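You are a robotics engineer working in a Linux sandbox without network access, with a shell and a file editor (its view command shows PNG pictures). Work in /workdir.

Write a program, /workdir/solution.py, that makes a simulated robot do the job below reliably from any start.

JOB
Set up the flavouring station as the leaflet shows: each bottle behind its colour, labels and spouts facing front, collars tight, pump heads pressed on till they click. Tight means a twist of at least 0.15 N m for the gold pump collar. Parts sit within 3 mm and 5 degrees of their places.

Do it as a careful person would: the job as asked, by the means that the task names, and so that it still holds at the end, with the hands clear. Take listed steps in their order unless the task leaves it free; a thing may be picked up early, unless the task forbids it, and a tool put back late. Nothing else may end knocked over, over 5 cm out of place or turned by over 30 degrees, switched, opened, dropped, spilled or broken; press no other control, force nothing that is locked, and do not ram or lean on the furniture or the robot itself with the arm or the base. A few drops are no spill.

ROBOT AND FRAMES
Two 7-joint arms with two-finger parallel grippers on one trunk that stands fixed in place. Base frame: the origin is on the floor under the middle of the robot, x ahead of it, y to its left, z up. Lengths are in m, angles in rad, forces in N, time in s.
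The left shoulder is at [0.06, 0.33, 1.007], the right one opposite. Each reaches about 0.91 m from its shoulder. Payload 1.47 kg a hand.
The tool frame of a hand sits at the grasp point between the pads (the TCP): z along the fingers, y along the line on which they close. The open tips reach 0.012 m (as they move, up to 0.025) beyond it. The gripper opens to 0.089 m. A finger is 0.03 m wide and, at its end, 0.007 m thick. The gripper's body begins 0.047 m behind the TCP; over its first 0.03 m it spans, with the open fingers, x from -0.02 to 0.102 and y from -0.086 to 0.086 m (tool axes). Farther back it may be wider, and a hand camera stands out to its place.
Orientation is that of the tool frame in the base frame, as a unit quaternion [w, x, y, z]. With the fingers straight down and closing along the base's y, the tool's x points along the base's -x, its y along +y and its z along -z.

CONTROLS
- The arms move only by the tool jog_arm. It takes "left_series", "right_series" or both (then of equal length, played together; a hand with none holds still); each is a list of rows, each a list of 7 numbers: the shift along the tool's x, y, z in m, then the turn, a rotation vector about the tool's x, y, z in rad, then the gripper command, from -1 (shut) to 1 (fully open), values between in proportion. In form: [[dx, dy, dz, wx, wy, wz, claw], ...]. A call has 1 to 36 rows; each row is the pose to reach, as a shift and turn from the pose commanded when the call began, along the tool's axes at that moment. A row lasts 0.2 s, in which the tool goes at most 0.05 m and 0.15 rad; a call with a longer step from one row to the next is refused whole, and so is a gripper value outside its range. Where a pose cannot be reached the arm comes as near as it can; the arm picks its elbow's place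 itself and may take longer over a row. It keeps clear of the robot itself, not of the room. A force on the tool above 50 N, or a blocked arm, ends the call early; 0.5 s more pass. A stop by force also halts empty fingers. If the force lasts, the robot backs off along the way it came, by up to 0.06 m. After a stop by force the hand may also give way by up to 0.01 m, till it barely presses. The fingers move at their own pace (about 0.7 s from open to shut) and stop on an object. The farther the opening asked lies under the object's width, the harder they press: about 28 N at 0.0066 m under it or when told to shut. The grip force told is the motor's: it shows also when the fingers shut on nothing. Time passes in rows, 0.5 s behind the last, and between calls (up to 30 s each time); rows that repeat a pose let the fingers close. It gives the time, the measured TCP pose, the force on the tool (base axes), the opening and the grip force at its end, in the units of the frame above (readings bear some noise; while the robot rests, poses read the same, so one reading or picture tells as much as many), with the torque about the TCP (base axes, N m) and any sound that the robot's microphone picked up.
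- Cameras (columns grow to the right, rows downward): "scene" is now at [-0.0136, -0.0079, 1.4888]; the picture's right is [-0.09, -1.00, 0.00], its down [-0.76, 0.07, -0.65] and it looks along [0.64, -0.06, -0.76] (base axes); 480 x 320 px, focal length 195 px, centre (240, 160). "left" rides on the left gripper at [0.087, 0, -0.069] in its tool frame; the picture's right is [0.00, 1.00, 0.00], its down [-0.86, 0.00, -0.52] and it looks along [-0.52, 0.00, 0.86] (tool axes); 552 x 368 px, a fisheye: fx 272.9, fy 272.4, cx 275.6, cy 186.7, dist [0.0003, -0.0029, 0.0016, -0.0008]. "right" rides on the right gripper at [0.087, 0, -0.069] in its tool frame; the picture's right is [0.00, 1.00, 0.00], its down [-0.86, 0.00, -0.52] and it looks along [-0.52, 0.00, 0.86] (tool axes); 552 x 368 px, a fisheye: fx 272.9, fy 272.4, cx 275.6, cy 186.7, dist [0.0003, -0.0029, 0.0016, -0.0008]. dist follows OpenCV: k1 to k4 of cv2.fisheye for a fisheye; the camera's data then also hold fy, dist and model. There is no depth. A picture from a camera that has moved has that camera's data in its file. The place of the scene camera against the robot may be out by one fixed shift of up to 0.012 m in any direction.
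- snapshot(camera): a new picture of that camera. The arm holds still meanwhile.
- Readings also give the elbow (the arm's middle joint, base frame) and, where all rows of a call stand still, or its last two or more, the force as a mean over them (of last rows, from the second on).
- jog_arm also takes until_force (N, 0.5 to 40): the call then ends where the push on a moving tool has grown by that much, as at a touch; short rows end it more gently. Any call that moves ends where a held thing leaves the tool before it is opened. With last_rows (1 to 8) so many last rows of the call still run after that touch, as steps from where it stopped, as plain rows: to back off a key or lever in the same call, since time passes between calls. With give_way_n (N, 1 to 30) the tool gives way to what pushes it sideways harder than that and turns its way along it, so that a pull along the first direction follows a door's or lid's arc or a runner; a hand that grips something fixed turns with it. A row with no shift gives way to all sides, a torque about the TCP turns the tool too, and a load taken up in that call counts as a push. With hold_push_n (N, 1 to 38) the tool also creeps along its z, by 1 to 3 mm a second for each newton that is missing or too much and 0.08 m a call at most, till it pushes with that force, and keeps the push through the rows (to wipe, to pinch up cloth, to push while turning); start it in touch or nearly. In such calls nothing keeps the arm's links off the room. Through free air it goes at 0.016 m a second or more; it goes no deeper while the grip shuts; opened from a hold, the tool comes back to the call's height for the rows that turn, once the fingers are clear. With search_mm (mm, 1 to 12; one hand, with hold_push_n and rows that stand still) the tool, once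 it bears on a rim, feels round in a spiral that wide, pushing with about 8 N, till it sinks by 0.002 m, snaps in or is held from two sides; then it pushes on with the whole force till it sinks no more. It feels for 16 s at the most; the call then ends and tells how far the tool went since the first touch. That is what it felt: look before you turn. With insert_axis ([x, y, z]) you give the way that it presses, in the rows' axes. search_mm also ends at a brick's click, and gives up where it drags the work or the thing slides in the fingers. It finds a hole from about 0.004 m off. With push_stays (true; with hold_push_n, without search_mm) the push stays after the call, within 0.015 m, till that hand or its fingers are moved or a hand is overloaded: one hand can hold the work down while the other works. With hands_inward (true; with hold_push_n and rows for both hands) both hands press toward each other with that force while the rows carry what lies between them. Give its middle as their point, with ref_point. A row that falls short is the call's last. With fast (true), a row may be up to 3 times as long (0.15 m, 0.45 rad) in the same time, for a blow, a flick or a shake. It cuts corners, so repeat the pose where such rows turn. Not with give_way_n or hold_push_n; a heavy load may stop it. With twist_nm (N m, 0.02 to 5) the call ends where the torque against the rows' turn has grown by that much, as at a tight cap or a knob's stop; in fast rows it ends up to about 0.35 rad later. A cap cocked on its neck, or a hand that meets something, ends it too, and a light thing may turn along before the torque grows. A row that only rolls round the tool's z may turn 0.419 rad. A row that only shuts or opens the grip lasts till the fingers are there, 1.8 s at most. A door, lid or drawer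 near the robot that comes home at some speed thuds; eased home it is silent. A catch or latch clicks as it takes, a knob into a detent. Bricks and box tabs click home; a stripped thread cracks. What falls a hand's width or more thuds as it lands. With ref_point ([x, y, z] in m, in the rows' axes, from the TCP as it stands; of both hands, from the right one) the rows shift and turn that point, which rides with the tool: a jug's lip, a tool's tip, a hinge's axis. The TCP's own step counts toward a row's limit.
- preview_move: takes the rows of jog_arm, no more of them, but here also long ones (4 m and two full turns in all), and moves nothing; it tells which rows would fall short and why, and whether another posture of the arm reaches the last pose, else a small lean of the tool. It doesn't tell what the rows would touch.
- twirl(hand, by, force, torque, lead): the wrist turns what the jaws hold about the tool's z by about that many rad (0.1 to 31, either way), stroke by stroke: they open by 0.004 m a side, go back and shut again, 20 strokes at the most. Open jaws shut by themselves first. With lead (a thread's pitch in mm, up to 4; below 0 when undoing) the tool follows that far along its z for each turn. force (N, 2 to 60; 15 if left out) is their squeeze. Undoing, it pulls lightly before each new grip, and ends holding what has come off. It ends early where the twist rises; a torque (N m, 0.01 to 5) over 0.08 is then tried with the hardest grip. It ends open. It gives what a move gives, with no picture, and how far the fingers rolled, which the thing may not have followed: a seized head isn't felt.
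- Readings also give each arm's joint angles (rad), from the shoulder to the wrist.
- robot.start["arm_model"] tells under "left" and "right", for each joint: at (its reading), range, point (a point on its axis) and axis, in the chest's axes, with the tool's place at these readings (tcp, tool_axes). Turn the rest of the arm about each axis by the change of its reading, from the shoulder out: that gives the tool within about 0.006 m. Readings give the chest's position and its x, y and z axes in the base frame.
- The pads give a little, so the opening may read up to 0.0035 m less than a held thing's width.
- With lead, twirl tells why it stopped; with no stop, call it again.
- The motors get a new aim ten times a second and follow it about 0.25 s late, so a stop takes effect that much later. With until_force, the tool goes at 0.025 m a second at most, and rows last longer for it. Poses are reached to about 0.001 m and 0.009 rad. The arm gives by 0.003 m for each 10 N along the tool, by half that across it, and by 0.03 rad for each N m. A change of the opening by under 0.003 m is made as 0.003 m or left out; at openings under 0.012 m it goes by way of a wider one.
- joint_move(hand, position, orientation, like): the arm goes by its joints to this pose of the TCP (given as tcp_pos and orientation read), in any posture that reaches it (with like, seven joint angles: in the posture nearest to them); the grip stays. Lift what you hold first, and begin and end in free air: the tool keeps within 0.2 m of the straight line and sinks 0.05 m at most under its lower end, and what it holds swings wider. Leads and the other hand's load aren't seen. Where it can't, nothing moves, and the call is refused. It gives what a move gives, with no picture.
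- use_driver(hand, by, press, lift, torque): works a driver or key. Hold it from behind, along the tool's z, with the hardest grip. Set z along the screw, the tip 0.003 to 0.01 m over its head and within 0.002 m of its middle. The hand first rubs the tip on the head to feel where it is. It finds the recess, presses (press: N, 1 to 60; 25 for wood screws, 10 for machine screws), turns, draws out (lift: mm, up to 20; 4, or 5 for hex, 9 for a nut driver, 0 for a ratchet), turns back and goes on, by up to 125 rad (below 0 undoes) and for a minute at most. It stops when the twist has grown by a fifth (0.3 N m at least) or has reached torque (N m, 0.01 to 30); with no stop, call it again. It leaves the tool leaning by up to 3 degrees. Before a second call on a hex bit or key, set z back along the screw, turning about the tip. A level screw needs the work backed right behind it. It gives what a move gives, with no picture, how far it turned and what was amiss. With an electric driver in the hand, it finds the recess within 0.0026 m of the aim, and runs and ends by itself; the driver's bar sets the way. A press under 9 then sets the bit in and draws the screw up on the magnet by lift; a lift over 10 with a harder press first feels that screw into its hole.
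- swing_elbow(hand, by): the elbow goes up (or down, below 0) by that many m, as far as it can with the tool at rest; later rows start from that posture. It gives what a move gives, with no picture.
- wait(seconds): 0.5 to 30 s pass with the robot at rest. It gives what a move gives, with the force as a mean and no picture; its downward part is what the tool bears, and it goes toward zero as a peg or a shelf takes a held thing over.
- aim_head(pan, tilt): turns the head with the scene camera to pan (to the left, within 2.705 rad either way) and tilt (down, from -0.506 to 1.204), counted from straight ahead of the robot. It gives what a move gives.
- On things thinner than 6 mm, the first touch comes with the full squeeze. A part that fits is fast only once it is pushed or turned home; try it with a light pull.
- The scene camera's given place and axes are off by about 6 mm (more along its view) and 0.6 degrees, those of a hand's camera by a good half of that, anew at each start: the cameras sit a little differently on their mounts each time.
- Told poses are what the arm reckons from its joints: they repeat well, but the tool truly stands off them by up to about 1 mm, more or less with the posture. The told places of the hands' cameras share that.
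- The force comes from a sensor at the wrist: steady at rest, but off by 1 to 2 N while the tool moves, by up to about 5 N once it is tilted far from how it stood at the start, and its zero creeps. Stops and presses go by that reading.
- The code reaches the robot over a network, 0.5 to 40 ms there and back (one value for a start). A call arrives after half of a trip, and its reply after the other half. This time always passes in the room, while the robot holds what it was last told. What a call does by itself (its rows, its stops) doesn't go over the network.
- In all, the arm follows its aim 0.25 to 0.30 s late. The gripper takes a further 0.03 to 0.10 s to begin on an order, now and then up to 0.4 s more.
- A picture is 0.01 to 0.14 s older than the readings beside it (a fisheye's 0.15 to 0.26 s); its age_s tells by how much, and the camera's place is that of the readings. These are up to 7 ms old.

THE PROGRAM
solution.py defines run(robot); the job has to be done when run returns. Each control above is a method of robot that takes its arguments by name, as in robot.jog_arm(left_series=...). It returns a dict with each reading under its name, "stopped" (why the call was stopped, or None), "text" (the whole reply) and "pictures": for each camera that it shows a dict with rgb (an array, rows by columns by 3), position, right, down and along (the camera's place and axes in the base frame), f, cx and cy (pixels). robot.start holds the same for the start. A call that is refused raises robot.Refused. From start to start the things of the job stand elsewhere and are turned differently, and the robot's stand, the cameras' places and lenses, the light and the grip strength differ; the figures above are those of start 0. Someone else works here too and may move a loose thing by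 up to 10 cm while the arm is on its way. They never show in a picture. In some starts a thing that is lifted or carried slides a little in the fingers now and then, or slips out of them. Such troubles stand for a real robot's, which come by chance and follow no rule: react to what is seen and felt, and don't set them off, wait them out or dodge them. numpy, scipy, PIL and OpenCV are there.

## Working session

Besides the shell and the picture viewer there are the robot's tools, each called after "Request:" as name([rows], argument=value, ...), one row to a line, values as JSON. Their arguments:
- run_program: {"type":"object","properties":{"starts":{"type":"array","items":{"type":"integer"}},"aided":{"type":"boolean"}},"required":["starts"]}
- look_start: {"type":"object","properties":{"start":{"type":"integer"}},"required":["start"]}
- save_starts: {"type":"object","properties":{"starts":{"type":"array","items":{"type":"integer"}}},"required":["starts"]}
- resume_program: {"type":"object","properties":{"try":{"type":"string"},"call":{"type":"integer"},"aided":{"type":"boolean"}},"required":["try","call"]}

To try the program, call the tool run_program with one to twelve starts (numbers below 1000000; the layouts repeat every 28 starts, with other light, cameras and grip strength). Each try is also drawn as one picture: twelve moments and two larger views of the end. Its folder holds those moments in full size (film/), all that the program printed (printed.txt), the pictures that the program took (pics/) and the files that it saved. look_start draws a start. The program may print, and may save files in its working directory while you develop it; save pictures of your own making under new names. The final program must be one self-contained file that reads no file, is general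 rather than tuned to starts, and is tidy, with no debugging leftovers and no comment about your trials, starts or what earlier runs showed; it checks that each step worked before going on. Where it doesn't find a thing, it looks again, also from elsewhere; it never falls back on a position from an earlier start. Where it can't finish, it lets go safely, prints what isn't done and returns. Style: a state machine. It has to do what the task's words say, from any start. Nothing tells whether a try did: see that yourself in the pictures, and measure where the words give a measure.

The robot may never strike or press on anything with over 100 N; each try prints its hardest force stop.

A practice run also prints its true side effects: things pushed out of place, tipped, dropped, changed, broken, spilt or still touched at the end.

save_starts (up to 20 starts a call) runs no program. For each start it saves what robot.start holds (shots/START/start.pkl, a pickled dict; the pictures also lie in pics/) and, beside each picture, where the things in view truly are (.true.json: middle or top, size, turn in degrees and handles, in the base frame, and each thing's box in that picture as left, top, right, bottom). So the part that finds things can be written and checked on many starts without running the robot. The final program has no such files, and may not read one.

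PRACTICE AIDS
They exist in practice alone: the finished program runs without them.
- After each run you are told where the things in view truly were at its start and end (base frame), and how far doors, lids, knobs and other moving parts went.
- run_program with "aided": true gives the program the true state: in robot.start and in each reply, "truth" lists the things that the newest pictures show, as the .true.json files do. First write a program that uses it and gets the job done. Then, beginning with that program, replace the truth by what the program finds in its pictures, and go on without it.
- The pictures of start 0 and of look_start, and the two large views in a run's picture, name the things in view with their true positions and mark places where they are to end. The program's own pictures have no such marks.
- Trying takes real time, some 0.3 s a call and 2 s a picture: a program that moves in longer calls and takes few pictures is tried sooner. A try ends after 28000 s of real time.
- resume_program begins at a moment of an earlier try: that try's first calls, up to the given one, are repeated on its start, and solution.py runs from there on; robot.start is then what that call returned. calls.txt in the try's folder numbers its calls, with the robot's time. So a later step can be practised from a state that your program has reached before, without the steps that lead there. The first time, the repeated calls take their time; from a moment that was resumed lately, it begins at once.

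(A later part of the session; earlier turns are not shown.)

```bash
cd /workdir && cat src/p1_geometry.py src/p2_shapes.py src/p3_vision.py
```

```text
"""Sets up the flavouring station: pan, grate, bottles, pumps, collars and heads, in the leaflet's order."""
from copy import copy
from dataclasses import dataclass
from functools import lru_cache
from operator import itemgetter

import cv2
import numpy as np
from scipy.spatial import ConvexHull
from scipy.spatial.transform import Rotation

MM = 0.001
DEG = np.pi / 180
UP = np.array([0.0, 0.0, 1.0])
by_first = itemgetter(0)


# ---------------------------------------------------------------- poses (4 x 4 matrices)

def pose(position=(0, 0, 0), axes=None):
    result = np.eye(4)
    result[:3, 3] = position
    if axes is not None:
        result[:3, :3] = axes
    return result


def turn(x=0.0, y=0.0, z=0.0):
    return cv2.Rodrigues(np.array([x, y, z], float))[0]


def screw(six):
    """The pose made of a shift and a rotation vector."""
    return pose(six[:3], turn(*six[3:]))


def unscrew(frame):
    return np.r_[frame[:3, 3], Rotation.from_matrix(frame[:3, :3]).as_rotvec()]


def inverse(frame):
    return pose(-frame[:3, :3].T @ frame[:3, 3], frame[:3, :3].T)


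def carry(frame, points):
    return np.asarray(points) @ frame[:3, :3].T + frame[:3, 3]


def shifted(frame, by):
    return pose(frame[:3, 3] + by, frame[:3, :3])


def pivot(point, axes):
    """A turn about a point."""
    return pose(point, axes) @ pose(np.negative(point))


def distance(a, b):
    return np.linalg.norm(a[:3, 3] - b[:3, 3])


def heading(frame):
    return np.arctan2(frame[1, 0] - frame[0, 1], frame[0, 0] + frame[1, 1])


def lean(frame):
    return np.arccos(np.clip(frame[2, 2], -1, 1))


def unit(vectors):
    return vectors / (np.linalg.norm(vectors, axis=-1, keepdims=True) + 1e-12)


# ---------------------------------------------------------------- shapes (given in mm)

class Solid:
    """A convex piece of a thing. Its look names the colour that tells it from its surroundings."""

    def __init__(self, corners, look=None):
        corners = np.array(corners, float) * MM
        hull = ConvexHull(corners)
        self.look = look
        self.planes = np.unique(hull.equations.round(7), axis=0)
        self.centre = (corners.min(0) + corners.max(0)) / 2
        self.radius = np.linalg.norm(corners - self.centre, axis=1).max()
        rows = []
        for face, others in enumerate(hull.neighbors):
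            for corner, other in enumerate(others):
                normals = hull.equations[[face, other], :3]
                if face < other and normals[0] @ normals[1] < 0.9999:
                    a, b = corners[np.delete(hull.simplices[face], corner)]
                    count = max(1, round(np.linalg.norm(b - a) / (2.5 * MM)))
                    rows += [(a + (b - a) * (k + 0.5) / count, unit(b - a), *normals) for k in range(count)]
        self.marks = np.array(rows).transpose(1, 0, 2)
        self.points = self.marks[0]

    def entry(self, eye, rays):
        """How far each ray runs before it enters the solid."""
        depth = np.full(len(rays), np.inf)
        offset = self.centre - eye
        near = offset @ offset - (rays @ offset) ** 2 < self.radius ** 2
        slope = rays[near] @ self.planes[:, :3].T
        reach = -(self.planes[:, :3] @ eye + self.planes[:, 3]) / np.where(slope == 0, 1e-12, slope)
        enter = np.where(slope < 0, reach, -np.inf).max(1)
        leave = np.where(slope >= 0, reach, np.inf).min(1)
        depth[near] = np.where((enter < leave) & (enter > 0), enter, np.inf)
        return depth

    def gap(self, points):
        """A lower bound of the distance of the nearest point."""
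        return (points @ self.planes[:, :3].T + self.planes[:, 3]).max(1).min()


def box(xs, ys, zs, look=None):
    return Solid([(x, y, z) for x in xs for y in ys for z in zs], look)


def lathe(rings, look=None, sides=32):
    """A round solid from (diameter, height) pairs."""
    angles = np.arange(sides) * 2 * np.pi / sides
    return Solid([(d / 2 * np.cos(a), d / 2 * np.sin(a), z) for d, z in rings for a in angles], look)


def rod(diameter, low, high, look=None):
    return lathe([(diameter, low), (diameter, high)], look)


def slab(length, width, radius, zs, look=None):
    """A block with rounded upright edges."""
    angles = np.linspace(0, np.pi / 2, 4)
    return Solid([(sx * (length / 2 - radius + radius * np.cos(a)), sy * (width / 2 - radius + radius * np.sin(a)), z)
                  for a in angles for sx in (-1, 1) for sy in (-1, 1) for z in zs], look)


# Every thing has its origin under its middle, z up and, once it is in its place, x pointing away from the robot.
POCKETS = {"orange": 99, "green": 33, "red": -33, "blue": -99}

STAND = [box((-72, 72), (-138, 138), (0, 19), "wood"), box((2.3, 71.7), (-138, 138), (19, 46), "wood")]
STAND += [box((2.1, 10.9), (y - 17, y + 17), (31, 46.2), colour) for colour, y in POCKETS.items()]


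def bottle_shape(colour):
    return [slab(48.2, 48.2, 7.7, (45, 88.8), colour), box((-24.3, 0), (-15.2, 15.2), (53.3, 79.9), "white"),
            slab(47, 47, 7.7, (0, 45)), slab(48.2, 48.2, 7.7, (88.8, 99)), rod(27, 99, 124)]


PAN_SHAPE = [box((-25.9, 25.9), (-124.9, 124.9), (0, 16), "black")]
HOLLOW_PAN = [box((-25.9, 25.9), (-124.9, 124.9), (0, 3), "black")]
HOLLOW_PAN += [box((23 * side, 25.9 * side), (-124.9, 124.9), (0, 16), "black") for side in (-1, 1)]
HOLLOW_PAN += [box((-25.9, 25.9), (122 * side, 124.9 * side), (0, 16), "black") for side in (-1, 1)]
GRATE_SHAPE = [box((-22.2, 22.2), (-121.5, 121.5), (4, 10.5), "shiny"), rod(13, 10.5, 25, "shiny")]
GRATE_SHAPE += [box((-19.3, 19.3), (8 * k + 1.8, 8 * k + 6.2), (9, 10.55), "black") for k in range(-15, 15)]
COLLAR_SHAPE = [lathe([(35.5, 0), (35.5, 19), (31, 21)], "gold"), rod(16.2, 20, 21.1)]
PUMP_SHAPE = [rod(26.7, 113.2, 115.8, "white"), rod(15.7, 115.8, 130, "black"), rod(12.8, 130, 140.6, "black"),
              rod(6.6, 140.6, 150, "black"), rod(17, 72, 113), box((-2.5, 2.5), (-2.5, 2.5), (0, 72))]
HEAD_SHAPE = [rod(23.4, 0, 20, "black"), rod(25.5, 20, 22, "black"), box((-56, -46), (-3.3, 3.3), (6, 18)),
              Solid([(x, 3.3 * np.cos(a), z + 3.3 * np.sin(a)) for x, z in ((-48, 15.4), (0, 17.4))
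                     for a in np.arange(12) * np.pi / 6], "black")]


@dataclass(eq=False)
class Kind:
    """What is known of a kind of part. Lengths are in mm, angles in degrees."""
    name: str
    solids: list
    width: float              # between the pads
    opening: float            # of the fingers as they come and go
    pinch: tuple              # where the pads' lowest corner goes
    yaws: tuple               # of the hand against the part; none for a round part
    seat: tuple               # x and z of its place on the stand
    mouth: float              # how far above its place it can first catch on something
    home: float               # how far above its place it may seem to stop, as it can slide in the fingers
    approach: tuple           # how far before its place the hand stops to look
    standoff: tuple           # how far back and up from the grasp, and at what tilt, the hand looks at it
    zone: tuple               # where, from the stand, it is looked for first
    slant: float = 0          # how far back the camera must stay to see its sides
    sure: float = 0.5         # the share of its edges that a close look must find
    leans: tuple = (0,)       # by which the hand may lean toward the robot as it takes the part
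    lift: tuple = (0, 0, 25)  # the way out of its tray or rack
    rests: float = 4          # height of its foot over the table as it waits
    afar: list = None         # its shape for the first search
    corner: tuple = None      # of a flat part that goes into a recess


PAN = Kind("drip pan", PAN_SHAPE, 3, 18, (-24.5, 0, 8), (-90, 90), (-32.3, 12), 7, 1.8, (75,), (60, 130, 20), (-110, -300),
           sure=0.78, leans=(0, 8, 16), lift=(-15, 0, 25), corner=(25.9, 124.9))
GRATE = Kind("grate", GRATE_SHAPE, 14, 34, (0, 0, 13), tuple(range(-45, 46, 5)), (-32.3, 16), 12, 3, (62,), (50, 75, 20),
             (-200, -270), rests=11, afar=[box((-22, 22), (-121, 121), (4, 10.5), "ribbed")], corner=(22, 121))
BOTTLES = {colour: Kind(f"{colour} bottle", bottle_shape(colour), 48, 57, (0, 0, 76), (0,), (38, 12), 34, 28, (60,),
                        (120, 65, 35), (-60, 300), slant=120, sure=0.6) for colour in POCKETS}
PUMP = Kind("pump", PUMP_SHAPE, 16, 40, (0, 0, 118.5), (), (38, 24), 112, 24, (60,), (45, 50, 25), (-30, -300),
            lift=(0, 0, 60))
COLLAR = Kind("collar", COLLAR_SHAPE, 35, 48, (0, 0, 8.5), (), (38, 131), 43, 19, (100, 40), (45, 50, 20), (-140, 300))
HEAD = Kind("head", HEAD_SHAPE, 24, 38, (0, 0, 4), tuple(range(-15, 16, 5)), (38, 171), 3, 19, (100, 40), (60, 50, 20),
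            (-170, 300))

THREAD_ANGLE = 1080 * DEG
THREAD_LENGTH = 9 * MM
HEAD_TRAVEL = 8 * MM
HEAD_HEIGHT = 22 * MM


def finger_tip(opening):
    """How far the finger tips stand out beyond the TCP."""
    return np.sqrt(0.055 ** 2 - (opening / 2 - 0.0089) ** 2) - 0.03004


@lru_cache(None)
def finger_shape(opening):
    """The fingers and their links in the tool frame."""
    inner, tip = opening / 2 / MM, finger_tip(opening) / MM
    solids = []
    for side in (-1, 1):
        def piece(half, outline, look=None):
            return Solid([(x, side * (inner + y), tip + z) for x in (-half, half) for y, z in outline], look)
        solids += [piece(13.8, [(-0.2, -3.2), (1.8, -3.2), (1.8, -38.8), (-0.2, -38.8)], "black"),
                   piece(14.5, [(1.8, -2.1), (7.9, -2.1), (9.4, -40.8), (1.8, -40.8)], "black"),
                   piece(19, [(3, -41), (16, -40), (19, -48), (33, -57), (35, -66), (3, -66)])]
    return solids


HAND_BODY = [box((-20, 102), (-45, 45), (-80, -47)), box((-38, 38), (-55, 55), (-170, -75))]


# ---------------------------------------------------------------- seeing

def ribs(grey):
    """High where fine stripes cover an area, low at single edges."""
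    ripple = cv2.GaussianBlur(np.abs(grey - cv2.GaussianBlur(grey, (0, 0), 2)), (0, 0), 1.5)
    return cv2.medianBlur((150 * np.tanh(ripple / 10)).astype(np.uint8), 25).astype(np.float32)


LOOKS = {
    "black": lambda r, g, b: -(r + g + b) / 3,
    "white": lambda r, g, b: (r + g + b) / 3,
    "wood": lambda r, g, b: r - b,
    "gold": lambda r, g, b: np.minimum(r, 1.4 * g) - b,
    "orange": lambda r, g, b: 3 * np.minimum(r - g, g - b),
    "green": lambda r, g, b: g - np.maximum(r, b) + (g - r) / 2,
    "red": lambda r, g, b: r - g - np.abs(g - b),
    "blue": lambda r, g, b: b - np.maximum(r, g) + (b - r) / 2,
    "ribbed": lambda r, g, b: ribs(g),
    "shiny": lambda r, g, b: 0 * r,
    None: lambda r, g, b: 0 * r,
}
LOOK = {look: index for index, look in enumerate(LOOKS)}


def camera_pose(picture):
    axes = np.array([picture[key] for key in ("right", "down", "along")]).T
    return pose(picture["position"], Rotation.from_matrix(axes).as_matrix())


class View:
    """One picture of a hand camera, with a map for each look that is high where that look is."""

    def __init__(self, picture, told_mount, mount, opening):
        self.tool = camera_pose(picture) @ inverse(told_mount)
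        self.camera = self.tool @ mount
        self.opening = opening
        self.focal = np.array([picture["f"], picture["fy"]])
        self.centre = np.array([picture["cx"], picture["cy"]]) - 0.5
        self.bend = np.r_[picture["dist"][::-1], 1]
        self.rgb = picture["rgb"]
        self.size = np.array(self.rgb.shape[1::-1])
        rgb = cv2.GaussianBlur(self.rgb.astype(np.float32), (0, 0), 0.6)
        few = rgb[::4, ::4].reshape(-1, 3)
        grey = few[(few.min(1) > 0.7 * few.max(1)) & (few.min(1) > 50) & (few.max(1) < 250)]
        if len(grey) > 100:
            rgb /= np.median(grey / grey.mean(1, keepdims=True), axis=0)
        self.maps = np.array([look(*cv2.split(rgb)) for look in LOOKS.values()])
        self.free = self.free_area(finger_shape(opening), inverse(mount))

    def free_area(self, solids, frame):
        """The pixels inside the lens's circle that the hand does not cover."""
        covered = np.ones(self.rgb.shape[:2], np.uint8)
        cv2.circle(covered, tuple(map(int, self.centre)), int(0.98 * self.focal[0]), 0, -1)
        covered[:2] = covered[int(0.89 * self.size[1]):] = covered[:, :2] = covered[:, -2:] = 1
        for solid in solids:
            cv2.fillConvexPoly(covered, cv2.convexHull(self.pixels(carry(frame, solid.points)).round().astype(np.int32)), 1)
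        return cv2.dilate(covered, np.ones((5, 5))) == 0

    def with_fingers(self):
        other = copy(self)
        other.free = self.free_area([], None)
        return other

    def pixels(self, points):
        """Where points of the camera's frame lie in the picture."""
        across = np.hypot(points[..., 0], points[..., 1]) + 1e-9
        angle = np.arctan2(across, points[..., 2])
        return self.centre + self.focal * points[..., :2] * (angle * np.polyval(self.bend, angle ** 2) / across)[..., None]

    def rays(self, pixels):
        flat = (pixels - self.centre) / self.focal
        bent = np.linalg.norm(flat, axis=-1, keepdims=True) + 1e-9
        angle = bent / np.polyval(self.bend, bent ** 2)
        return np.concatenate([flat / bent * np.sin(angle), np.cos(angle)], axis=-1)

    def shows(self, pixels):
        nearest = np.clip(pixels + 0.5, 0, self.size - 1).astype(int)
        return self.free[nearest[..., 1], nearest[..., 0]]

    def sample(self, looks, pixels):
        pixels = np.clip(pixels, 0, self.size - 1.001)
        corner = pixels.astype(int)
        (u, v), (a, b) = np.moveaxis(corner, -1, 0), np.moveaxis(pixels - corner, -1, 0)
        return ((1 - b) * ((1 - a) * self.maps[looks, v, u] + a * self.maps[looks, v, u + 1])
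                + b * ((1 - a) * self.maps[looks, v + 1, u] + a * self.maps[looks, v + 1, u + 1]))

    def light(self, pixels):
        return self.sample(LOOK["white"], pixels) + 20


def cast(scene, rays):
    """Depth and look of what each ray meets first. The scene lists (solids, pose in the camera's frame)."""
    depths, looks = np.full(len(rays), np.inf), np.full(len(rays), LOOK[None])
    for solids, frame in scene:
        eye, local = inverse(frame)[:3, 3], rays @ frame[:3, :3]
        for solid in solids:
            depth = solid.entry(eye, local)
            looks[depth < depths] = LOOK[solid.look]
            depths = np.minimum(depth, depths)
    return depths, looks


def thinned(keep, most):
    chosen = np.flatnonzero(keep)
    return chosen[np.linspace(0, len(chosen) - 1, min(len(chosen), most)).astype(int)]


class Outline:
    """Marks along those edges of a thing at which the picture should change from one look to another."""

    def __init__(self, view, solids, frame, others=(), most=400):
        eye = inverse(frame)[:3, 3]
        points, tangents, normals_a, normals_b = np.concatenate([solid.marks for solid in solids], axis=1)
        front_a, front_b = (((eye - points) * normals).sum(1) > 0 for normals in (normals_a, normals_b))
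        keep = (front_a != front_b) | (front_a & ((normals_a * normals_b).sum(1) < 0.8))
        keep = thinned(keep & view.shows(view.pixels(carry(frame, points))), 3 * most)
        points, tangents = points[keep], tangents[keep]
        pixels, normals, length = self.lines(view, frame, points, tangents)
        probes = view.rays(np.vstack([pixels + k * normals for k in (0, -0.4, 0.4, -2, 2)]))
        depths, looks = (values.reshape(5, -1) for values in cast([(solids, frame), *others], probes))
        ranges = np.linalg.norm(carry(frame, points), axis=1)
        keep = (depths[0] > ranges - 0.7 * MM) & (length > 0.3 * view.focal[0] * MM / ranges)
        keep = thinned(keep & (looks[1] != looks[2]) & (looks[1:3] == looks[3:]).all(0), most)
        self.points, self.tangents, self.pixels, self.normals = points[keep], tangents[keep], pixels[keep], normals[keep]
        self.inner, self.outer = looks[1:3, keep]
        self.leeway = np.clip(0.7 * MM * view.focal[0] / ranges[keep], 1, 2)
        self.either_way = np.minimum(self.inner, self.outer) == LOOK["shiny"]
        self.inner[self.either_way] = LOOK["white"]
        crowding = np.exp(6 * ((self.normals @ self.normals.T) ** 2 - 1)).sum(1) ** -0.6
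        self.weights = crowding / (crowding.sum() + 1e-9) * min(1, len(keep) / 15)

    @staticmethod
    def lines(view, frame, points, tangents):
        pixels = view.pixels(carry(frame, points))
        along = view.pixels(carry(frame, points + MM * tangents)) - pixels
        return pixels, unit(along) @ [[0, 1], [-1, 0]], np.linalg.norm(along, axis=1)

    def signal(self, view, pixels):
        """What should fall across each mark, from its inner side to its outer."""
        return view.sample(self.inner, pixels) - view.sample(self.outer, pixels)

    def measure(self, view, reach):
        """Looks for each mark's edge within reach pixels; gives its offset along the normal and its clearness."""
        steps = np.arange(-reach - 1, reach + 1.01, 0.5)
        lines = self.pixels + steps[:, None, None] * self.normals
        aside = self.normals @ [[0, 1], [-1, 0]]
        profile = sum(self.signal(view, lines + k * aside) for k in (-1, 0, 1)) / 3
        fall = profile[:-2] - profile[2:]
        fall = np.where(self.either_way, np.abs(fall), fall)
        peak = (fall[1:-1] >= fall[:-2]) & (fall[1:-1] > fall[2:])
        best = (np.where(peak, fall[1:-1], 0) * np.exp(-0.5 * (steps[2:-2, None] / reach) ** 2)).argmax(0)
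        marks = np.arange(len(best))
        before, at, after = (fall[best + k, marks] for k in range(3))
        offsets = steps[best + 2] + 0.25 * (after - before) / np.maximum(2 * at - before - after, 1e-6)
        clearness = np.clip(at / view.light(self.pixels) / 0.06 - 0.2, 0, 1) * peak[best, marks]
        return np.where(clearness > 0, offsets, 0), clearness

    def agreement(self, view, frame, shifts, width):
        """How well the picture bears the outline out (at most 1) for each shift of the frame."""
        _, normals, _ = self.lines(view, frame, self.points, self.tangents)
        pixels = view.pixels(carry(frame, self.points) + shifts[:, None])
        fall = self.signal(view, pixels - width * normals) - self.signal(view, pixels + width * normals)
        fall = np.where(self.either_way, np.abs(fall), fall)
        shown = view.shows(pixels) * self.weights
        return (np.tanh(fall / view.light(pixels) / 0.2) * shown).sum(1) / np.maximum(shown.sum(1), 0.8)


def refine(sights, spread, reaches=(5, 3, 2, 2)):
    """Fits parameters so that modelled edges fall on the pictures' edges.

    Each sight is (view, solids, place, others): place(x) is the thing's pose in the camera's frame and others
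    the scene round it. Spread is how far each parameter is expected to lie from zero.
    Gives the parameters and, for each sight, the share of marks that found their edge."""
    spread = np.array(spread, float)
    x = np.zeros(len(spread))
    for reach in reaches:
        outlines = [Outline(view, solids, place(x * spread), others) for view, solids, place, others in sights]
        found = [outline.measure(sight[0], reach) for outline, sight in zip(outlines, sights)]
        clear = np.concatenate([clearness for _, clearness in found])
        trust = np.concatenate([np.full(len(c), min(1, 40 / max(len(c), 1)) / 0.3 ** 2) for _, c in found])

        def misses(x):
            return np.concatenate([((view.pixels(carry(place(x * spread), o.points)) - o.pixels) * o.normals).sum(1) - f[0]
                                   for (view, _, place, _), o, f in zip(sights, outlines, found)])
        start, miss = x, misses(x)
        slopes = np.array([(misses(x + 0.01 * step) - miss) / 0.01 for step in np.eye(len(x))]).T
        for scale in (reach, reach / 2, reach / 3, reach / 4, reach / 4):
            weights = trust * clear / (1 + ((miss + slopes @ (x - start)) / scale) ** 2) ** 2
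            normal = slopes.T @ (weights[:, None] * slopes) + np.eye(len(x))
            x = np.linalg.solve(normal, slopes.T @ (weights * (slopes @ start - miss)))
    close = np.abs(misses(x)) < np.concatenate([o.leeway for o in outlines])
    hits = np.split(clear * close, np.cumsum([len(o.points) for o in outlines])[:-1])
    return x * spread, [h @ o.weights for h, o in zip(hits, outlines)]


def sweep(view, solids, frame, radius, step, turns=(0,), others=()):
    """Tries a thing at level shifts and turns round a pose; gives the agreement and the pose of the best."""
    to_camera = inverse(view.camera)
    outline = Outline(view, solids, to_camera @ frame, [(s, to_camera @ f) for s, f in others], most=90)
    if len(outline.points) < 10:
        return 0.0, frame
    grid = np.arange(-radius, radius + step / 2, step)
    shifts = np.array([(x, y, 0) for x in grid for y in grid])
    width = max(1.2, 0.7 * step * view.focal[0] / np.linalg.norm(frame[:3, 3] - view.camera[:3, 3]))
    frames = [pose(frame[:3, 3], turn(z=angle) @ frame[:3, :3]) for angle in turns]
    scores = np.array([outline.agreement(view, to_camera @ f, shifts @ to_camera[:3, :3].T, width) for f in frames])
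    which, where = np.unravel_index(scores.argmax(), scores.shape)
    return scores[which, where], shifted(frames[which], shifts[where])


def fit(view, solids, frame, spread, others=(), reaches=(4, 3, 2, 2), middle=(0, 0, 0)):
    """Settles a thing on the picture's edges; gives the share of its edges found, and its pose.
    Spread is how far it may shift along and turn about its own axes (mm, degrees), at its middle."""
    def moved(x):
        return frame @ pose(x[:3]) @ pivot(middle, turn(*x[3:]))
    to_camera = inverse(view.camera)
    sights = [(view, solids, lambda x: to_camera @ moved(x), [(s, to_camera @ f) for s, f in others])]
    x, shares = refine(sights, np.multiply(spread, [MM] * 3 + [DEG] * 3), reaches)
    return shares[0], moved(x)


def in_sight(view, solids, frame, others):
    """Whether a picture would show enough of a thing to judge by."""
    to_camera = inverse(view.camera)
    return len(Outline(view, solids, to_camera @ frame, [(s, to_camera @ f) for s, f in others]).points) >= 14


def search(view, solids, centre, radius, yaws, most):
    """The likeliest poses of an upright thing whose foot is level with the centre and within the radius of it."""
    points = np.vstack([solid.points for solid in solids if solid.look])
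    arm = np.linalg.norm(points[:, :2], axis=1).max()
    step, cell = (6 * MM, 48 * MM) if arm > 0.1 else (3 * MM, 30 * MM)
    turns = np.arange(-15 * DEG, 15.1 * DEG, min(1.3 * step / arm, 10 * DEG)) if yaws else [0]
    grid = np.arange(-radius, radius + cell, 2 * cell)
    spots = [centre + (x, y, 0) for x in grid for y in grid if np.hypot(x, y) < radius + cell]
    found = sorted((sweep(view, solids, pose(spot, turn(z=yaw * DEG)), cell, step, turns)
                    for spot in spots for yaw in yaws or [0]), key=lambda item: -item[0])
    poses = []
    for score, frame in found:
        if score > 0.4 and all(distance(frame, other) > 15 * MM for other in poses):
            poses.append(frame)
    return poses[:most]


def fit_fingers(views, mount):
    """The shift of a camera on its mount at which the pictures show the open fingers."""
    fingers, across = finger_shape(views[0].opening), np.arange(-9, 9.1, 1.5)
    shifts = MM * np.array([(x, y, z) for x in across for y in across for z in 2 * across])
    scores = sum(Outline(view, fingers, inverse(mount)).agreement(view, inverse(mount), shifts, 2.5) for view in views)
    return pose(-shifts[scores.argmax()])
```

```bash
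cd /workdir && cat src/p4_arm.py src/p5_plan.py; cat hooks.py
```

```text
# ---------------------------------------------------------------- moving

FULL_OPENING = 0.0888
SHUT = 0.0
MOST_ROWS = 36
AWKWARD = np.array([0, 0, 2, 0, 2, 0, 0.5])    # how much each joint's turn from zero spoils a posture


class Trouble(Exception):
    """Something did not go as planned."""


def tool_axes(yaw, tilt):
    """Fingers leaning from straight down toward the yaw, with the camera above them."""
    return turn(z=yaw) @ turn(y=-tilt) @ np.diag([1.0, -1.0, -1.0])


def ahead(tool):
    """The level direction in which a tool leans."""
    return np.cross(UP, tool[:3, 1])


def tilt_of(tool):
    return np.arccos(-tool[2, 2])


def between(start, goal, shares):
    swing = Rotation.from_matrix(goal[:3, :3] @ start[:3, :3].T).as_rotvec()
    return [pose(start[:3, 3] + share * (goal[:3, 3] - start[:3, 3]), turn(*share * swing) @ start[:3, :3])
            for share in shares]


class Chain:
    """An arm's joints and links."""

    def __init__(self, model, chest):
        self.at, self.axes = np.array(model["at"]), unit(np.array(model["axis"]))
        self.points = np.add(model["point"], chest)
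        self.end = pose(np.add(model["tcp"], chest), Rotation.from_matrix(np.transpose(model["tool_axes"])).as_matrix())

    def forward(self, joints):
        """The tool's pose, and how it moves with each joint."""
        frame, points, axes = np.eye(4), [], []
        for point, axis, angle in zip(self.points, self.axes, joints - self.at):
            points.append(carry(frame, point))
            axes.append(frame[:3, :3] @ axis)
            swing = turn(*axis * angle)
            frame = frame @ pose(point - swing @ point, swing)
        tool = frame @ self.end
        return tool, np.hstack([np.cross(axes, tool[:3, 3] - points), axes]).T

    def solve(self, goal, joints, wanted, weights):
        """From the joints given, the posture for a tool pose that is nearest to the wanted one."""
        for round_ in range(40):
            tool, slopes = self.forward(joints)
            miss = np.r_[goal[:3, 3] - tool[:3, 3], unscrew(goal @ inverse(tool))[3:]]
            scale = np.array([300, 300, 300, 100, 100, 100])
            rows = np.vstack([scale[:, None] * slopes, np.diag(weights), np.eye(7)])
            step = np.linalg.lstsq(rows, np.r_[scale * miss, weights * (wanted - joints), np.zeros(7)], rcond=None)[0]
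            joints = joints + step / max(np.abs(step).max() / 0.3, 1)
            if np.abs(step).max() < 0.002:
                break
        return joints

    def bearing(self, tool):
        return np.arctan2(*(tool[:3, 3] - self.points[0])[1::-1])

    def squared(self, tool):
        """The pose turned about the upright till the tool leans straight away from the shoulder."""
        return pose(tool[:3, 3], tool_axes(self.bearing(tool), tilt_of(tool)))

    def posture(self, goal):
        """The joint angles for a tool pose that keep the elbow up and the wrist straight."""
        joints = np.array([self.bearing(goal), 0.4, 0, 1.9, 0, 0.3, 0])
        for stop in between(self.squared(goal), goal, (0, 0.25, 0.6, 1)):
            joints = self.solve(stop, joints, np.zeros(7), AWKWARD)
        return joints

    def agility(self, joints):
        """Near zero in those postures in which the joints have to race to move the tool."""
        slopes = self.forward(joints)[1]
        return np.linalg.svd(np.vstack([4 * slopes[:3], slopes[3:]]), compute_uv=False)[-1]

    def hops(self, start, goal, splits=4):
        """Postures on the way to another, so close together that the tool keeps to the straight line.
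        None if there are no such."""
        shares = (0.5, 0.25, 0.75)
        wanted = between(self.forward(start)[0], self.forward(goal)[0], shares)
        strays = [unscrew(inverse(frame) @ self.forward(start + share * (goal - start))[0])
                  for frame, share in zip(wanted, shares)]
        if np.linalg.norm(np.multiply(strays, [1, 1, 1, 0.1, 0.1, 0.05]), axis=1).max() < 9 * MM:
            return [goal]
        if splits == 0:
            return None
        middle = (start + goal) / 2
        middle = self.solve(wanted[0], middle, middle, np.ones(7))
        first = self.hops(start, middle, splits - 1)
        second = first and self.hops(middle, goal, splits - 1)
        return second and first + second

    def way(self, start, goal):
        """Postures that take the tool straight to a pose, or None.
        If need be, the tool leans straight away from the shoulder meanwhile."""
        for stops in ([], [self.squared(self.forward(start)[0]), self.squared(goal)]):
            postures = [start] + [self.posture(stop) for stop in stops + [goal]]
            legs = [self.hops(a, b) for a, b in zip(postures, postures[1:])]
            if all(legs):
                return sum(legs, [])
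        return None


class Arm:
    def __init__(self, robot, name):
        self.robot, self.name = robot, name
        self.side = 1 if name == "left" else -1
        self.chain = Chain(robot.start["arm_model"][name], robot.start["chest position"])
        self.shoulder = self.chain.points[0]
        self.home = pose([0.42, self.side * 0.38, 1.08], tool_axes(0, 25 * DEG))
        self.read(robot.start)
        self.aim, self.asked = self.tool, FULL_OPENING
        self.mounts_told = []
        self.mount_error = np.eye(4)
        self.handicap = 0        # grows with each setback in a step, so that the other arm gets its turn
        self.note_mount(robot.start["pictures"][name])

    def read(self, reply):
        w, x, y, z = reply[f"{self.name}_orientation"]
        self.tool = pose(reply[f"{self.name}_tcp_pos"], Rotation.from_quat([x, y, z, w]).as_matrix())
        self.opening = reply[f"{self.name}_opening"]
        self.force = np.array(reply[f"{self.name}_wrist_force"])
        self.torque = np.array(reply[f"{self.name}_ft_torque"])
        self.joints = np.array(reply[f"{self.name}_joint angles"])
        self.clicked = any(sound in str(reply.get("heard")) for sound in ("snap", "click"))

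    def note_mount(self, picture):
        self.mounts_told.append(unscrew(inverse(self.tool) @ camera_pose(picture)))
        self.mount_told = screw(np.median(self.mounts_told, axis=0))

    @property
    def mount(self):
        return self.mount_told @ self.mount_error

    def snapshot(self):
        picture = self.robot.snapshot(camera=self.name)["pictures"][self.name]
        self.note_mount(picture)
        return picture

    def view(self, picture=None):
        return View(picture or self.snapshot(), self.mount_told, self.mount, round(self.opening, 4))

    def facing(self, target, away, aside=0.0):
        """The tool pose from which the camera looks at a point; the farther the point, the more the tool leans."""
        tilt = np.interp(np.linalg.norm((target - self.shoulder)[:2]), (0.42, 0.6, 0.8), (20, 33, 46)) * DEG
        axes = tool_axes(self.chain.bearing(pose(target)) + aside, tilt)
        return pose(target - axes @ carry(self.mount, [0, 0, away]), axes)

    def slack(self, tool):
        """How much reach is left at a pose."""
        wrist = tool[:3, 3] - 0.2468 * tool[:3, 2] - self.shoulder
        along = wrist @ tool[:3, 2]
        across = np.sqrt(max(wrist @ wrist - along ** 2, 0))
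        return min(0.649 - np.hypot(along, across - 0.076), np.linalg.norm(wrist) - 0.26)

    def play(self, frames, openings=None, **options):
        """Runs rows of tool poses and openings; gives the reason if they were cut short."""
        openings = openings or [self.asked] * len(frames)
        for first in range(0, len(frames), MOST_ROWS):
            chunk = list(zip(frames, openings))[first:first + MOST_ROWS]
            rows = [[*map(float, unscrew(inverse(self.aim) @ frame)), min(2 * opening / FULL_OPENING - 1, 1)]
                    for frame, opening in chunk]
            reply = self.robot.jog_arm(**{f"{self.name}_series": rows}, **options)
            self.read(reply)
            self.aim, self.asked = chunk[-1]
            if reply["stopped"] or not options and distance(self.aim, self.tool) > 15 * MM:
                self.aim = self.tool
            if reply["stopped"]:
                return reply["stopped"]
        return None

    def path(self, goals, pace):
        frames, start = [], self.aim
        for goal in goals:
            move = unscrew(inverse(start) @ goal)
            count = int(1.3 * max(np.linalg.norm(move[:3]) / pace, np.linalg.norm(move[3:]) / 0.14)) + 1
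            even = np.arange(1, count + 1) / count
            frames += between(start, goal, even - 0.3 * np.sin(2 * np.pi * even) / (2 * np.pi)) + [goal]
            start = goal
        return frames

    def miss(self, goal):
        """How far, and by what angle, the tool is from a pose."""
        return np.linalg.norm(unscrew(inverse(goal) @ self.tool).reshape(2, 3), axis=1)

    def go(self, *goals, opening=None, pace=0.03, within=3 * MM):
        """Moves a short way through free air by way of the goals, and corrects its aim by the readings."""
        frames = self.path(goals, pace) + [goals[-1]]
        for _ in range(3):
            stop = self.play(frames, [self.asked if opening is None else opening] * len(frames))
            if stop:
                raise Trouble(f"the {self.name} hand was stopped: {stop}")
            way, angle = self.miss(goals[-1])
            self.aim = between(self.aim, self.tool, [0.5 if way < 2.5 * MM else 1])[0]
            if way < within and angle < 6 * within:
                return
            frames = self.path(goals[-1:], pace)
        if way > 3 * MM or angle > 2 * DEG:
            raise Trouble(f"the {self.name} hand does not reach its goal")

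    def feel(self, goals, force, step):
        """Moves by way of the goals till it meets something; tells whether it did."""
        frames = []
        for start, goal in zip([self.aim, *goals], goals):
            way, angle = np.linalg.norm(unscrew(inverse(start) @ goal).reshape(2, 3), axis=1)
            count = int(max(way, 0.1 * angle) / step) + 1
            frames += between(start, goal, np.arange(1, count + 1) / count)
        return self.play(frames, until_force=force) is not None

    def lower(self, by, force, step):
        return self.feel([shifted(self.aim, -by * UP)], force, step)

    def ease(self):
        """Takes the pressure off what the tool has been pressed down on."""
        self.play(self.path([shifted(self.aim, (self.tool[2, 3] - self.aim[2, 3]) * UP)], 0.01))

    def rest(self):
        """The force on the tool as it stands still."""
        self.play([self.aim] * 3)
        return self.force

    def nudge(self, direction, most, force=1.3):
        """Shifts the tool in tiny steps, resting after each, till it bears lightly on something.
        Gives how many mm it went, or None if it met nothing."""
        start, idle = self.aim, self.rest()
        for way in np.arange(0.7, most, 0.7):
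            self.play([shifted(start, way * MM * direction)] * 4)
            if (idle - self.force) @ direction > force:
                return way
        return None

    def fingers(self, opening):
        self.play([self.aim] * 2, [opening] * 2)

    def hop(self, goal, joints):
        x, y, z, w = map(float, Rotation.from_matrix(goal[:3, :3]).as_quat())
        reply = self.robot.joint_move(hand=self.name, position=goal[:3, 3].tolist(), orientation=[w, x, y, z],
                                      like=joints.tolist())
        self.read(reply)
        self.aim = self.tool if reply["stopped"] else goal
        if reply["stopped"]:
            raise Trouble(f"the {self.name} hand was stopped: {reply['stopped']}")

    def glide(self, *goals):
        """Moves a long way through free air by way of the goals, in postures of its own choice."""
        for goal in goals:
            postures = self.chain.way(self.joints, goal)
            if postures is None:
                self.go(goal)
                continue
            for joints in postures[:-1]:
                self.hop(self.chain.forward(joints)[0], joints)
            self.hop(goal, postures[-1])


# ---------------------------------------------------------------- planning

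TILTS = np.arange(5, 51, 5) * DEG
BEST_TILT = 18 * DEG
YAWS = np.arange(-75, 76, 5) * DEG
IMPOSSIBLE = 1e4


def cloud(scene):
    return np.vstack([carry(frame, solid.points[::2]) for solids, frame in scene for solid in solids])


def grip_pose(kind, yaw, tilt):
    """The tool's pose in the frame of the part that it grips, with the part well inside the pads' edges."""
    axes, inset = tool_axes(yaw, tilt), min(10, 3 / np.sin(tilt))
    pinch = np.add(kind.pinch, inset * np.sin(tilt) * UP) * MM
    return pose(pinch - axes @ [(inset - 15) * MM, 0, finger_tip(kind.width * MM)], axes)


def pinch_point(kind, frame):
    return carry(frame, np.multiply(kind.pinch, MM))


def lookout(arm, kind, frame, direction):
    """The pose from which a hand looks at a part along a level direction, as steeply as suits the arm."""
    back, up, tilt = kind.standoff
    point, yaw = pinch_point(kind, frame), np.arctan2(direction[1], direction[0])
    plain = shifted(pose(point, tool_axes(yaw, tilt * DEG)), (up * UP - back * turn(z=yaw)[:, 0]) * MM) @ pose((0, 0, -0.02))
    options = [(swing, pivot(point, turn(*plain[:3, 1] * swing * DEG)) @ plain) for swing in (0, 7, 14, 21, -7, -14, -21)]
    return min(options, key=lambda option: (option[0] / 7) ** 2 + stretch(arm, option[1]) + folding(arm, option[1]))[1]


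def room(tool, opening, obstacles):
    """How near the hand comes to the obstacle points."""
    points = carry(inverse(tool), obstacles)
    return min(solid.gap(points) for solid in finger_shape(opening) + HAND_BODY)


def stretch(arm, tool):
    """The cost of a tool pose that leaves little reach."""
    slack = arm.slack(tool) / MM
    return max(35 - slack, 0) ** 2 / 20 + IMPOSSIBLE * (slack < 6)


def folding(arm, tool):
    """The cost of a tool pose at which the elbow is folded far."""
    return (max(arm.chain.posture(tool)[3] - 2.65, 0) * 25) ** 2


def stiffness(arm, tool):
    """The cost of a tool pose, and of the last of the way down to it, at which the joints move the tool badly."""
    agility = min(arm.chain.agility(arm.chain.posture(shifted(tool, height * UP))) for height in (0, 0.05))
    return (max(0.16 - agility, 0) * 40) ** 2 + folding(arm, tool)


def strain(arm, kind, tool, obstacles):
    """The cost of a tool pose: little reach left, little room round the hand, a wrist turned far aside,
    or an arm across the robot's chest."""
    cost = max(stretch(arm, tool), stretch(arm, shifted(tool, 0.08 * UP)))
    if cost > IMPOSSIBLE or tilt_of(tool) > 55 * DEG:
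        return IMPOSSIBLE
    gap = room(tool, kind.opening * MM, obstacles) / MM
    natural = unit((tool[:3, 3] - arm.shoulder) * (1, 1, 0))
    across = max(-arm.side * tool[1, 3] / MM, 0)
    return cost + max(8 - gap, 0) ** 2 + IMPOSSIBLE * (gap < -4) + 10 * (1 - natural @ ahead(tool)) + (across / 50) ** 2


def near(obstacles, frame, kind):
    """Those obstacle points that a hand could meet on its way down to a part."""
    point = pinch_point(kind, frame)
    points = obstacles[np.linalg.norm(obstacles - point, axis=1) < 0.24]
    points = np.vstack([points - drop * UP for drop in (0, 0.02, 0.04)])
    return np.vstack([points[points[:, 2] > point[2] + 2 * MM], point - UP])


def choose_grip(arms, kind, frame, seat, obstacles):
    """Chooses the arm, the tool's pose at the part, and its pose with the part in its place."""
    round_part, round_seat = near(obstacles, frame, kind), near(obstacles, seat, kind)
    leans = [pivot(np.multiply(kind.pinch, MM), turn(y=-angle * DEG)) for angle in kind.leans]
    options = []
    for arm in arms:
        for tilt in TILTS:
            grips = [grip_pose(kind, yaw, tilt) for yaw in (np.multiply(kind.yaws, DEG) if kind.yaws else YAWS)]
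            takes = [min(((strain(arm, kind, frame @ leaning @ grip, round_part) + 10 * lean(leaning), leaning @ grip)
                          for leaning in leans), key=by_first) for grip in grips]
            puts = [(strain(arm, kind, seat @ grip, round_seat), grip) for grip in grips]
            if kind.yaws:
                take, put = min(zip(takes, puts), key=lambda pair: pair[0][0] + pair[1][0])
            else:
                take, put = min(takes, key=by_first), min(puts, key=by_first)
            cost = take[0] + put[0] + ((tilt - BEST_TILT) / (8 * DEG)) ** 2 + arm.handicap
            if cost < IMPOSSIBLE:
                options.append((cost + stiffness(arm, frame @ take[1]) + stiffness(arm, seat @ put[1]), arm, take[1], put[1]))
    if not options:
        raise Trouble(f"no hand gets at both the {kind.name} and its place")
    return min(options, key=by_first)[1:]


def choose_stroke(arms, collar, obstacles):
    """Chooses the arm that is to turn a collar, the tool's pose as a stroke begins, and the stroke's angle."""
    points = near(obstacles, collar, COLLAR)
    options = []
    for tilt in TILTS:
        grips = [grip_pose(COLLAR, yaw, tilt) for yaw in YAWS]
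        gaps = [room(collar @ grip, COLLAR.opening * MM, points) for grip in grips]
        for arm in arms:
            margins = np.minimum(gaps, [arm.slack(shifted(collar @ grip, 0.06 * UP)) / 6 for grip in grips])
            for index in np.flatnonzero(margins > 0):
                margins[index] = min(margins[index], (arm.chain.agility(arm.chain.posture(collar @ grips[index])) - 0.14) / 10)
            for low in range(len(YAWS)):
                for high in range(low + 4, min(low + 21, len(YAWS))):
                    worth = 20 * min(margins[low:high + 1].min() / MM, 4) + high - low - 20 * abs(tilt - BEST_TILT) - arm.handicap / 2
                    options.append((worth, arm, grips[high], YAWS[high] - YAWS[low]))
    return max(options, key=by_first)[1:]


def route(start, goal, body, obstacles, floor):
    """The lowest of a few ways from one tool pose to another: up, across and down.
    The body is given as points in the tool frame."""
    cell, origin = 5 * MM, np.array([0.0, -1.0])
    heights = np.full((240, 400), floor, np.float32)

    def cells(points):
        return tuple(np.clip((points[:, :2] - origin) / cell, 0, np.subtract(heights.shape, 1)).astype(int).T)
    np.maximum.at(heights, cells(obstacles), obstacles[:, 2])
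    heights = cv2.dilate(heights, cv2.getStructuringElement(cv2.MORPH_ELLIPSE, (7, 7)))
    (x0, y0, z0), (x1, y1, z1) = start[:3, 3], goal[:3, 3]
    options = []
    for lane in (None, min(x0, x1), min(x0, x1) - 0.06):
        corners = [] if lane is None else [pose((lane, y0, z0), start[:3, :3]), pose((lane, y1, z1), goal[:3, :3])]
        stops = [start, *corners, goal]
        height, length = min(z0, z1), 0
        for a, b in zip(stops, stops[1:]):
            length += distance(a, b)
            for frame in between(a, b, np.linspace(0, 1, int(distance(a, b) / 0.015) + 3)):
                points = carry(frame, body)
                height = max(height, frame[2, 3] + (heights[cells(points)] - points[:, 2]).max() + 12 * MM)
        options.append((height + 0.15 * length, [shifted(stop, max(height - stop[2, 3], 0) * UP) for stop in stops]))
    stops = [start] + min(options, key=by_first)[1] + [goal]
    return [b for a, b in zip(stops, stops[1:-1]) if distance(a, b) > 2 * MM and distance(b, goal) > 2 * MM] + [goal]


# ======== development hooks (not part of the final program)
import pickle as _pk, time as _tm, traceback as _tb
np.set_printoptions(precision=1, suppress=True, linewidth=220)
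_LOG = open('log.txt', 'w'); _PICS = []; _ST = {'state': '', 'truth': [], 'clock': 0, 'n': 0}
_print = print
def _log(*a): _print(*a, file=_LOG, flush=True)
def print(*a): _print('%.0f' % _ST['clock'], *a); _log('!!', *a)
class _Proxy:
    def __init__(s, r): s._r = r; s.start = r.start; s.Refused = r.Refused
    def __getattr__(s, k):
        def call(**kw):
            r = getattr(s._r, k)(**kw); _ST['n'] += 1; _ST['clock'] = r.get('clock', _ST['clock'])
            if k == 'snapshot':
                _ST['truth'] = r.get('truth') or []; S = _ST['S']; arm = S.arms[kw['camera'] == 'right']
                p = dict(r['pictures'][kw['camera']]); p.update(tag=_ST['state'], cam=kw['camera'], truth=r.get('truth'), tcp=arm.tool[:3, 3], R=arm.tool[:3, :3], opening=arm.opening,
                    told=arm.mount_told, mount=arm.mount, stand=S.stand, in_hand=S.in_hand, done=[STEPS.index(d) for d in S.done], loose=[(q.kind.name, q.frame) for q in S.loose], part=S.part and (S.part.kind.name, S.part.frame))
                p['rgb'] = cv2.imencode('.png', p['rgb'])[1]; _PICS.append(p); _log('  #%d pic %d' % (_ST['n'], len(_PICS) - 1))
            else:
                h = kw.get('hand') or ('left' if 'left_series' in kw else 'right')
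                _log('  #%d %.1f %s %s n=%d %s' % (_ST['n'], _ST['clock'], k[:4], h[0], len(kw.get(h + '_series', [])), {a: b for a, b in kw.items() if a in ('until_force', 'twist_nm', 'hold_push_n', 'search_mm')} or ''),
                     np.array(r[h + '_tcp_pos']) * 1e3, 'F', np.array(r[h + '_wrist_force']), 'T %.2f %.2f %.2f' % tuple(r[h + '_ft_torque']), 'op %.1f' % (r[h + '_opening'] * 1e3), 'J', np.array(r[h + '_joint angles']), (r['stopped'] or '')[:14] if 'changed by as much' in (r['stopped'] or '') else (r['stopped'] or '')[:250], r.get('heard') or '', *['%s=%s' % (a, str(b)[:200]) for a, b in r.items() if not a.startswith(('left_', 'right_', 'chest', 'head pan')) and a not in ('clock', 'stopped', 'text', 'pictures', 'truth', 'heard')])
            return r
        return call
_NAMES = {'drip pan': 'drip pan', 'grate': 'grate', 'orange bottle': 'caramel', 'green bottle': 'mint', 'red bottle': 'cherry', 'blue bottle': 'blueberry', 'pump': 'tube', 'collar': 'collar', 'head': 'head', 'stand': 'syrup stand'}
def _cmp(name, solids, F):
    P = carry(F, np.vstack([s.points for s in solids])); L = np.vstack([s.points for s in solids]); c = carry(F, (L.min(0) + L.max(0)) / 2)
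    T = [t for t in _ST['truth'] if _NAMES[name] in t['name']]
    if not T: return '-'
    t = min(T, key=lambda t: np.linalg.norm(c - t['centre']))
    return '%s dyaw %.1f tilt %.1f/%s' % ((c - t['centre']) * 1e3, (heading(F) / DEG - t['yaw'] - 90 + 180) % 360 - 180, lean(F) / DEG, t['tilt'])
def _wrap(name):
    f = getattr(Station, name)
    def g(s, *a, **kw):
        old = _ST['state']; _ST['state'] = name; t = _tm.process_time()
        if not a: _log(name.upper(), s.step and (s.step[0].name, s.step[1]))
        try: r = f(s, *a, **kw)
        finally: _ST['state'] = old
        if name in ('calibrate', 'check_stand', 'note_stand'): _log('  stand', _cmp('stand', STAND, s.stand), *([np.r_[unscrew(q.mount_error)[:3] * 1e3, unscrew(q.mount_error)[3:] / DEG] for q in s.arms] if name == 'calibrate' else []))
        if name == 'survey': _log('  known', [(q.kind.name[:6], (q.frame[:2, 3] * 1e3).round().tolist()) for q in s.loose if q.kind in a[1]])
        if name == 'dip': _log('  dip', r, 'height %.1f' % (s.height() * 1e3))
        if name == 'takes_stem': _log('  takes', r, 'height %.1f' % (s.height() * 1e3))
        if name == 'see_stand' and s.holding: _log('  carried', _cmp(s.part.kind.name, s.part.kind.solids, s.held))
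        if name == 'see_target': _log('  target', (s.target - s.seat(s.step))[:3, 3] * 1e3, _cmp('pump', PUMP.solids, shifted(s.seat((PUMP, s.step[1])), (s.target - s.seat(s.step))[:3, 3])) if s.step[0] in (COLLAR, HEAD) else '')
        if name == 'locate': _log('  part', s.part.kind.name, _cmp(s.part.kind.name, s.part.kind.solids, s.part.frame), s.arm.name, 'tilt %.0f yaw %.0f' % (np.arccos(-s.grip[2, 2]) / DEG, np.arctan2(*ahead(s.grip)[1::-1]) / DEG))
        if name == 'close_in': _log('  seen', _cmp(s.part.kind.name, s.part.kind.solids, s.part.frame))
        if name == 'grasp' and s.holding: s.arm.snapshot(); _log('  lifted', _cmp(s.part.kind.name, s.part.kind.solids, s.held))
        if name == 'tighten': _log('  turned %.0f' % (s.part.turned / DEG))
        if name in ('insert', 'tuck'): _log('  height %.1f' % (s.height() * 1e3))
        if name == 'verify': _log('  placed', s.step[0].name, _cmp(s.step[0].name, s.step[0].solids, s.seat(s.step)))
        if _tm.process_time() - t > 3: _log('  cpu', name, round(_tm.process_time() - t, 1))
        return r
    g.__name__ = name; setattr(Station, name, g)
for _n in 'find_stand calibrate choose locate close_in grasp bring tuck regrip insert tighten press release finish see_stand note_stand check_stand survey dip takes_stem push see_target verify recover give_up'.split():
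    if hasattr(Station, _n): _wrap(_n)
_fit = fit
def fit(view, solids, *a, **k):
    r = _fit(view, solids, *a, **k)
    if _ST['state'] in ('see_stand', 'see_target', 'locate', 'close_in', 'verify'): _log('  share %.2f' % r[0])
    return r
def run(robot):
    S = _ST['S'] = Station(_Proxy(robot))
    try: S.run()
    except Exception: _log(_tb.format_exc()); _print(_tb.format_exc()[-600:])
    finally: [_pk.dump(_PICS[i:i + 60], open('pics%d.pkl' % (i // 60), 'wb')) for i in range(0, len(_PICS), 60)]; _print('done', len(S.done), 'of', len(STEPS), 'clock', _ST['clock'])
```

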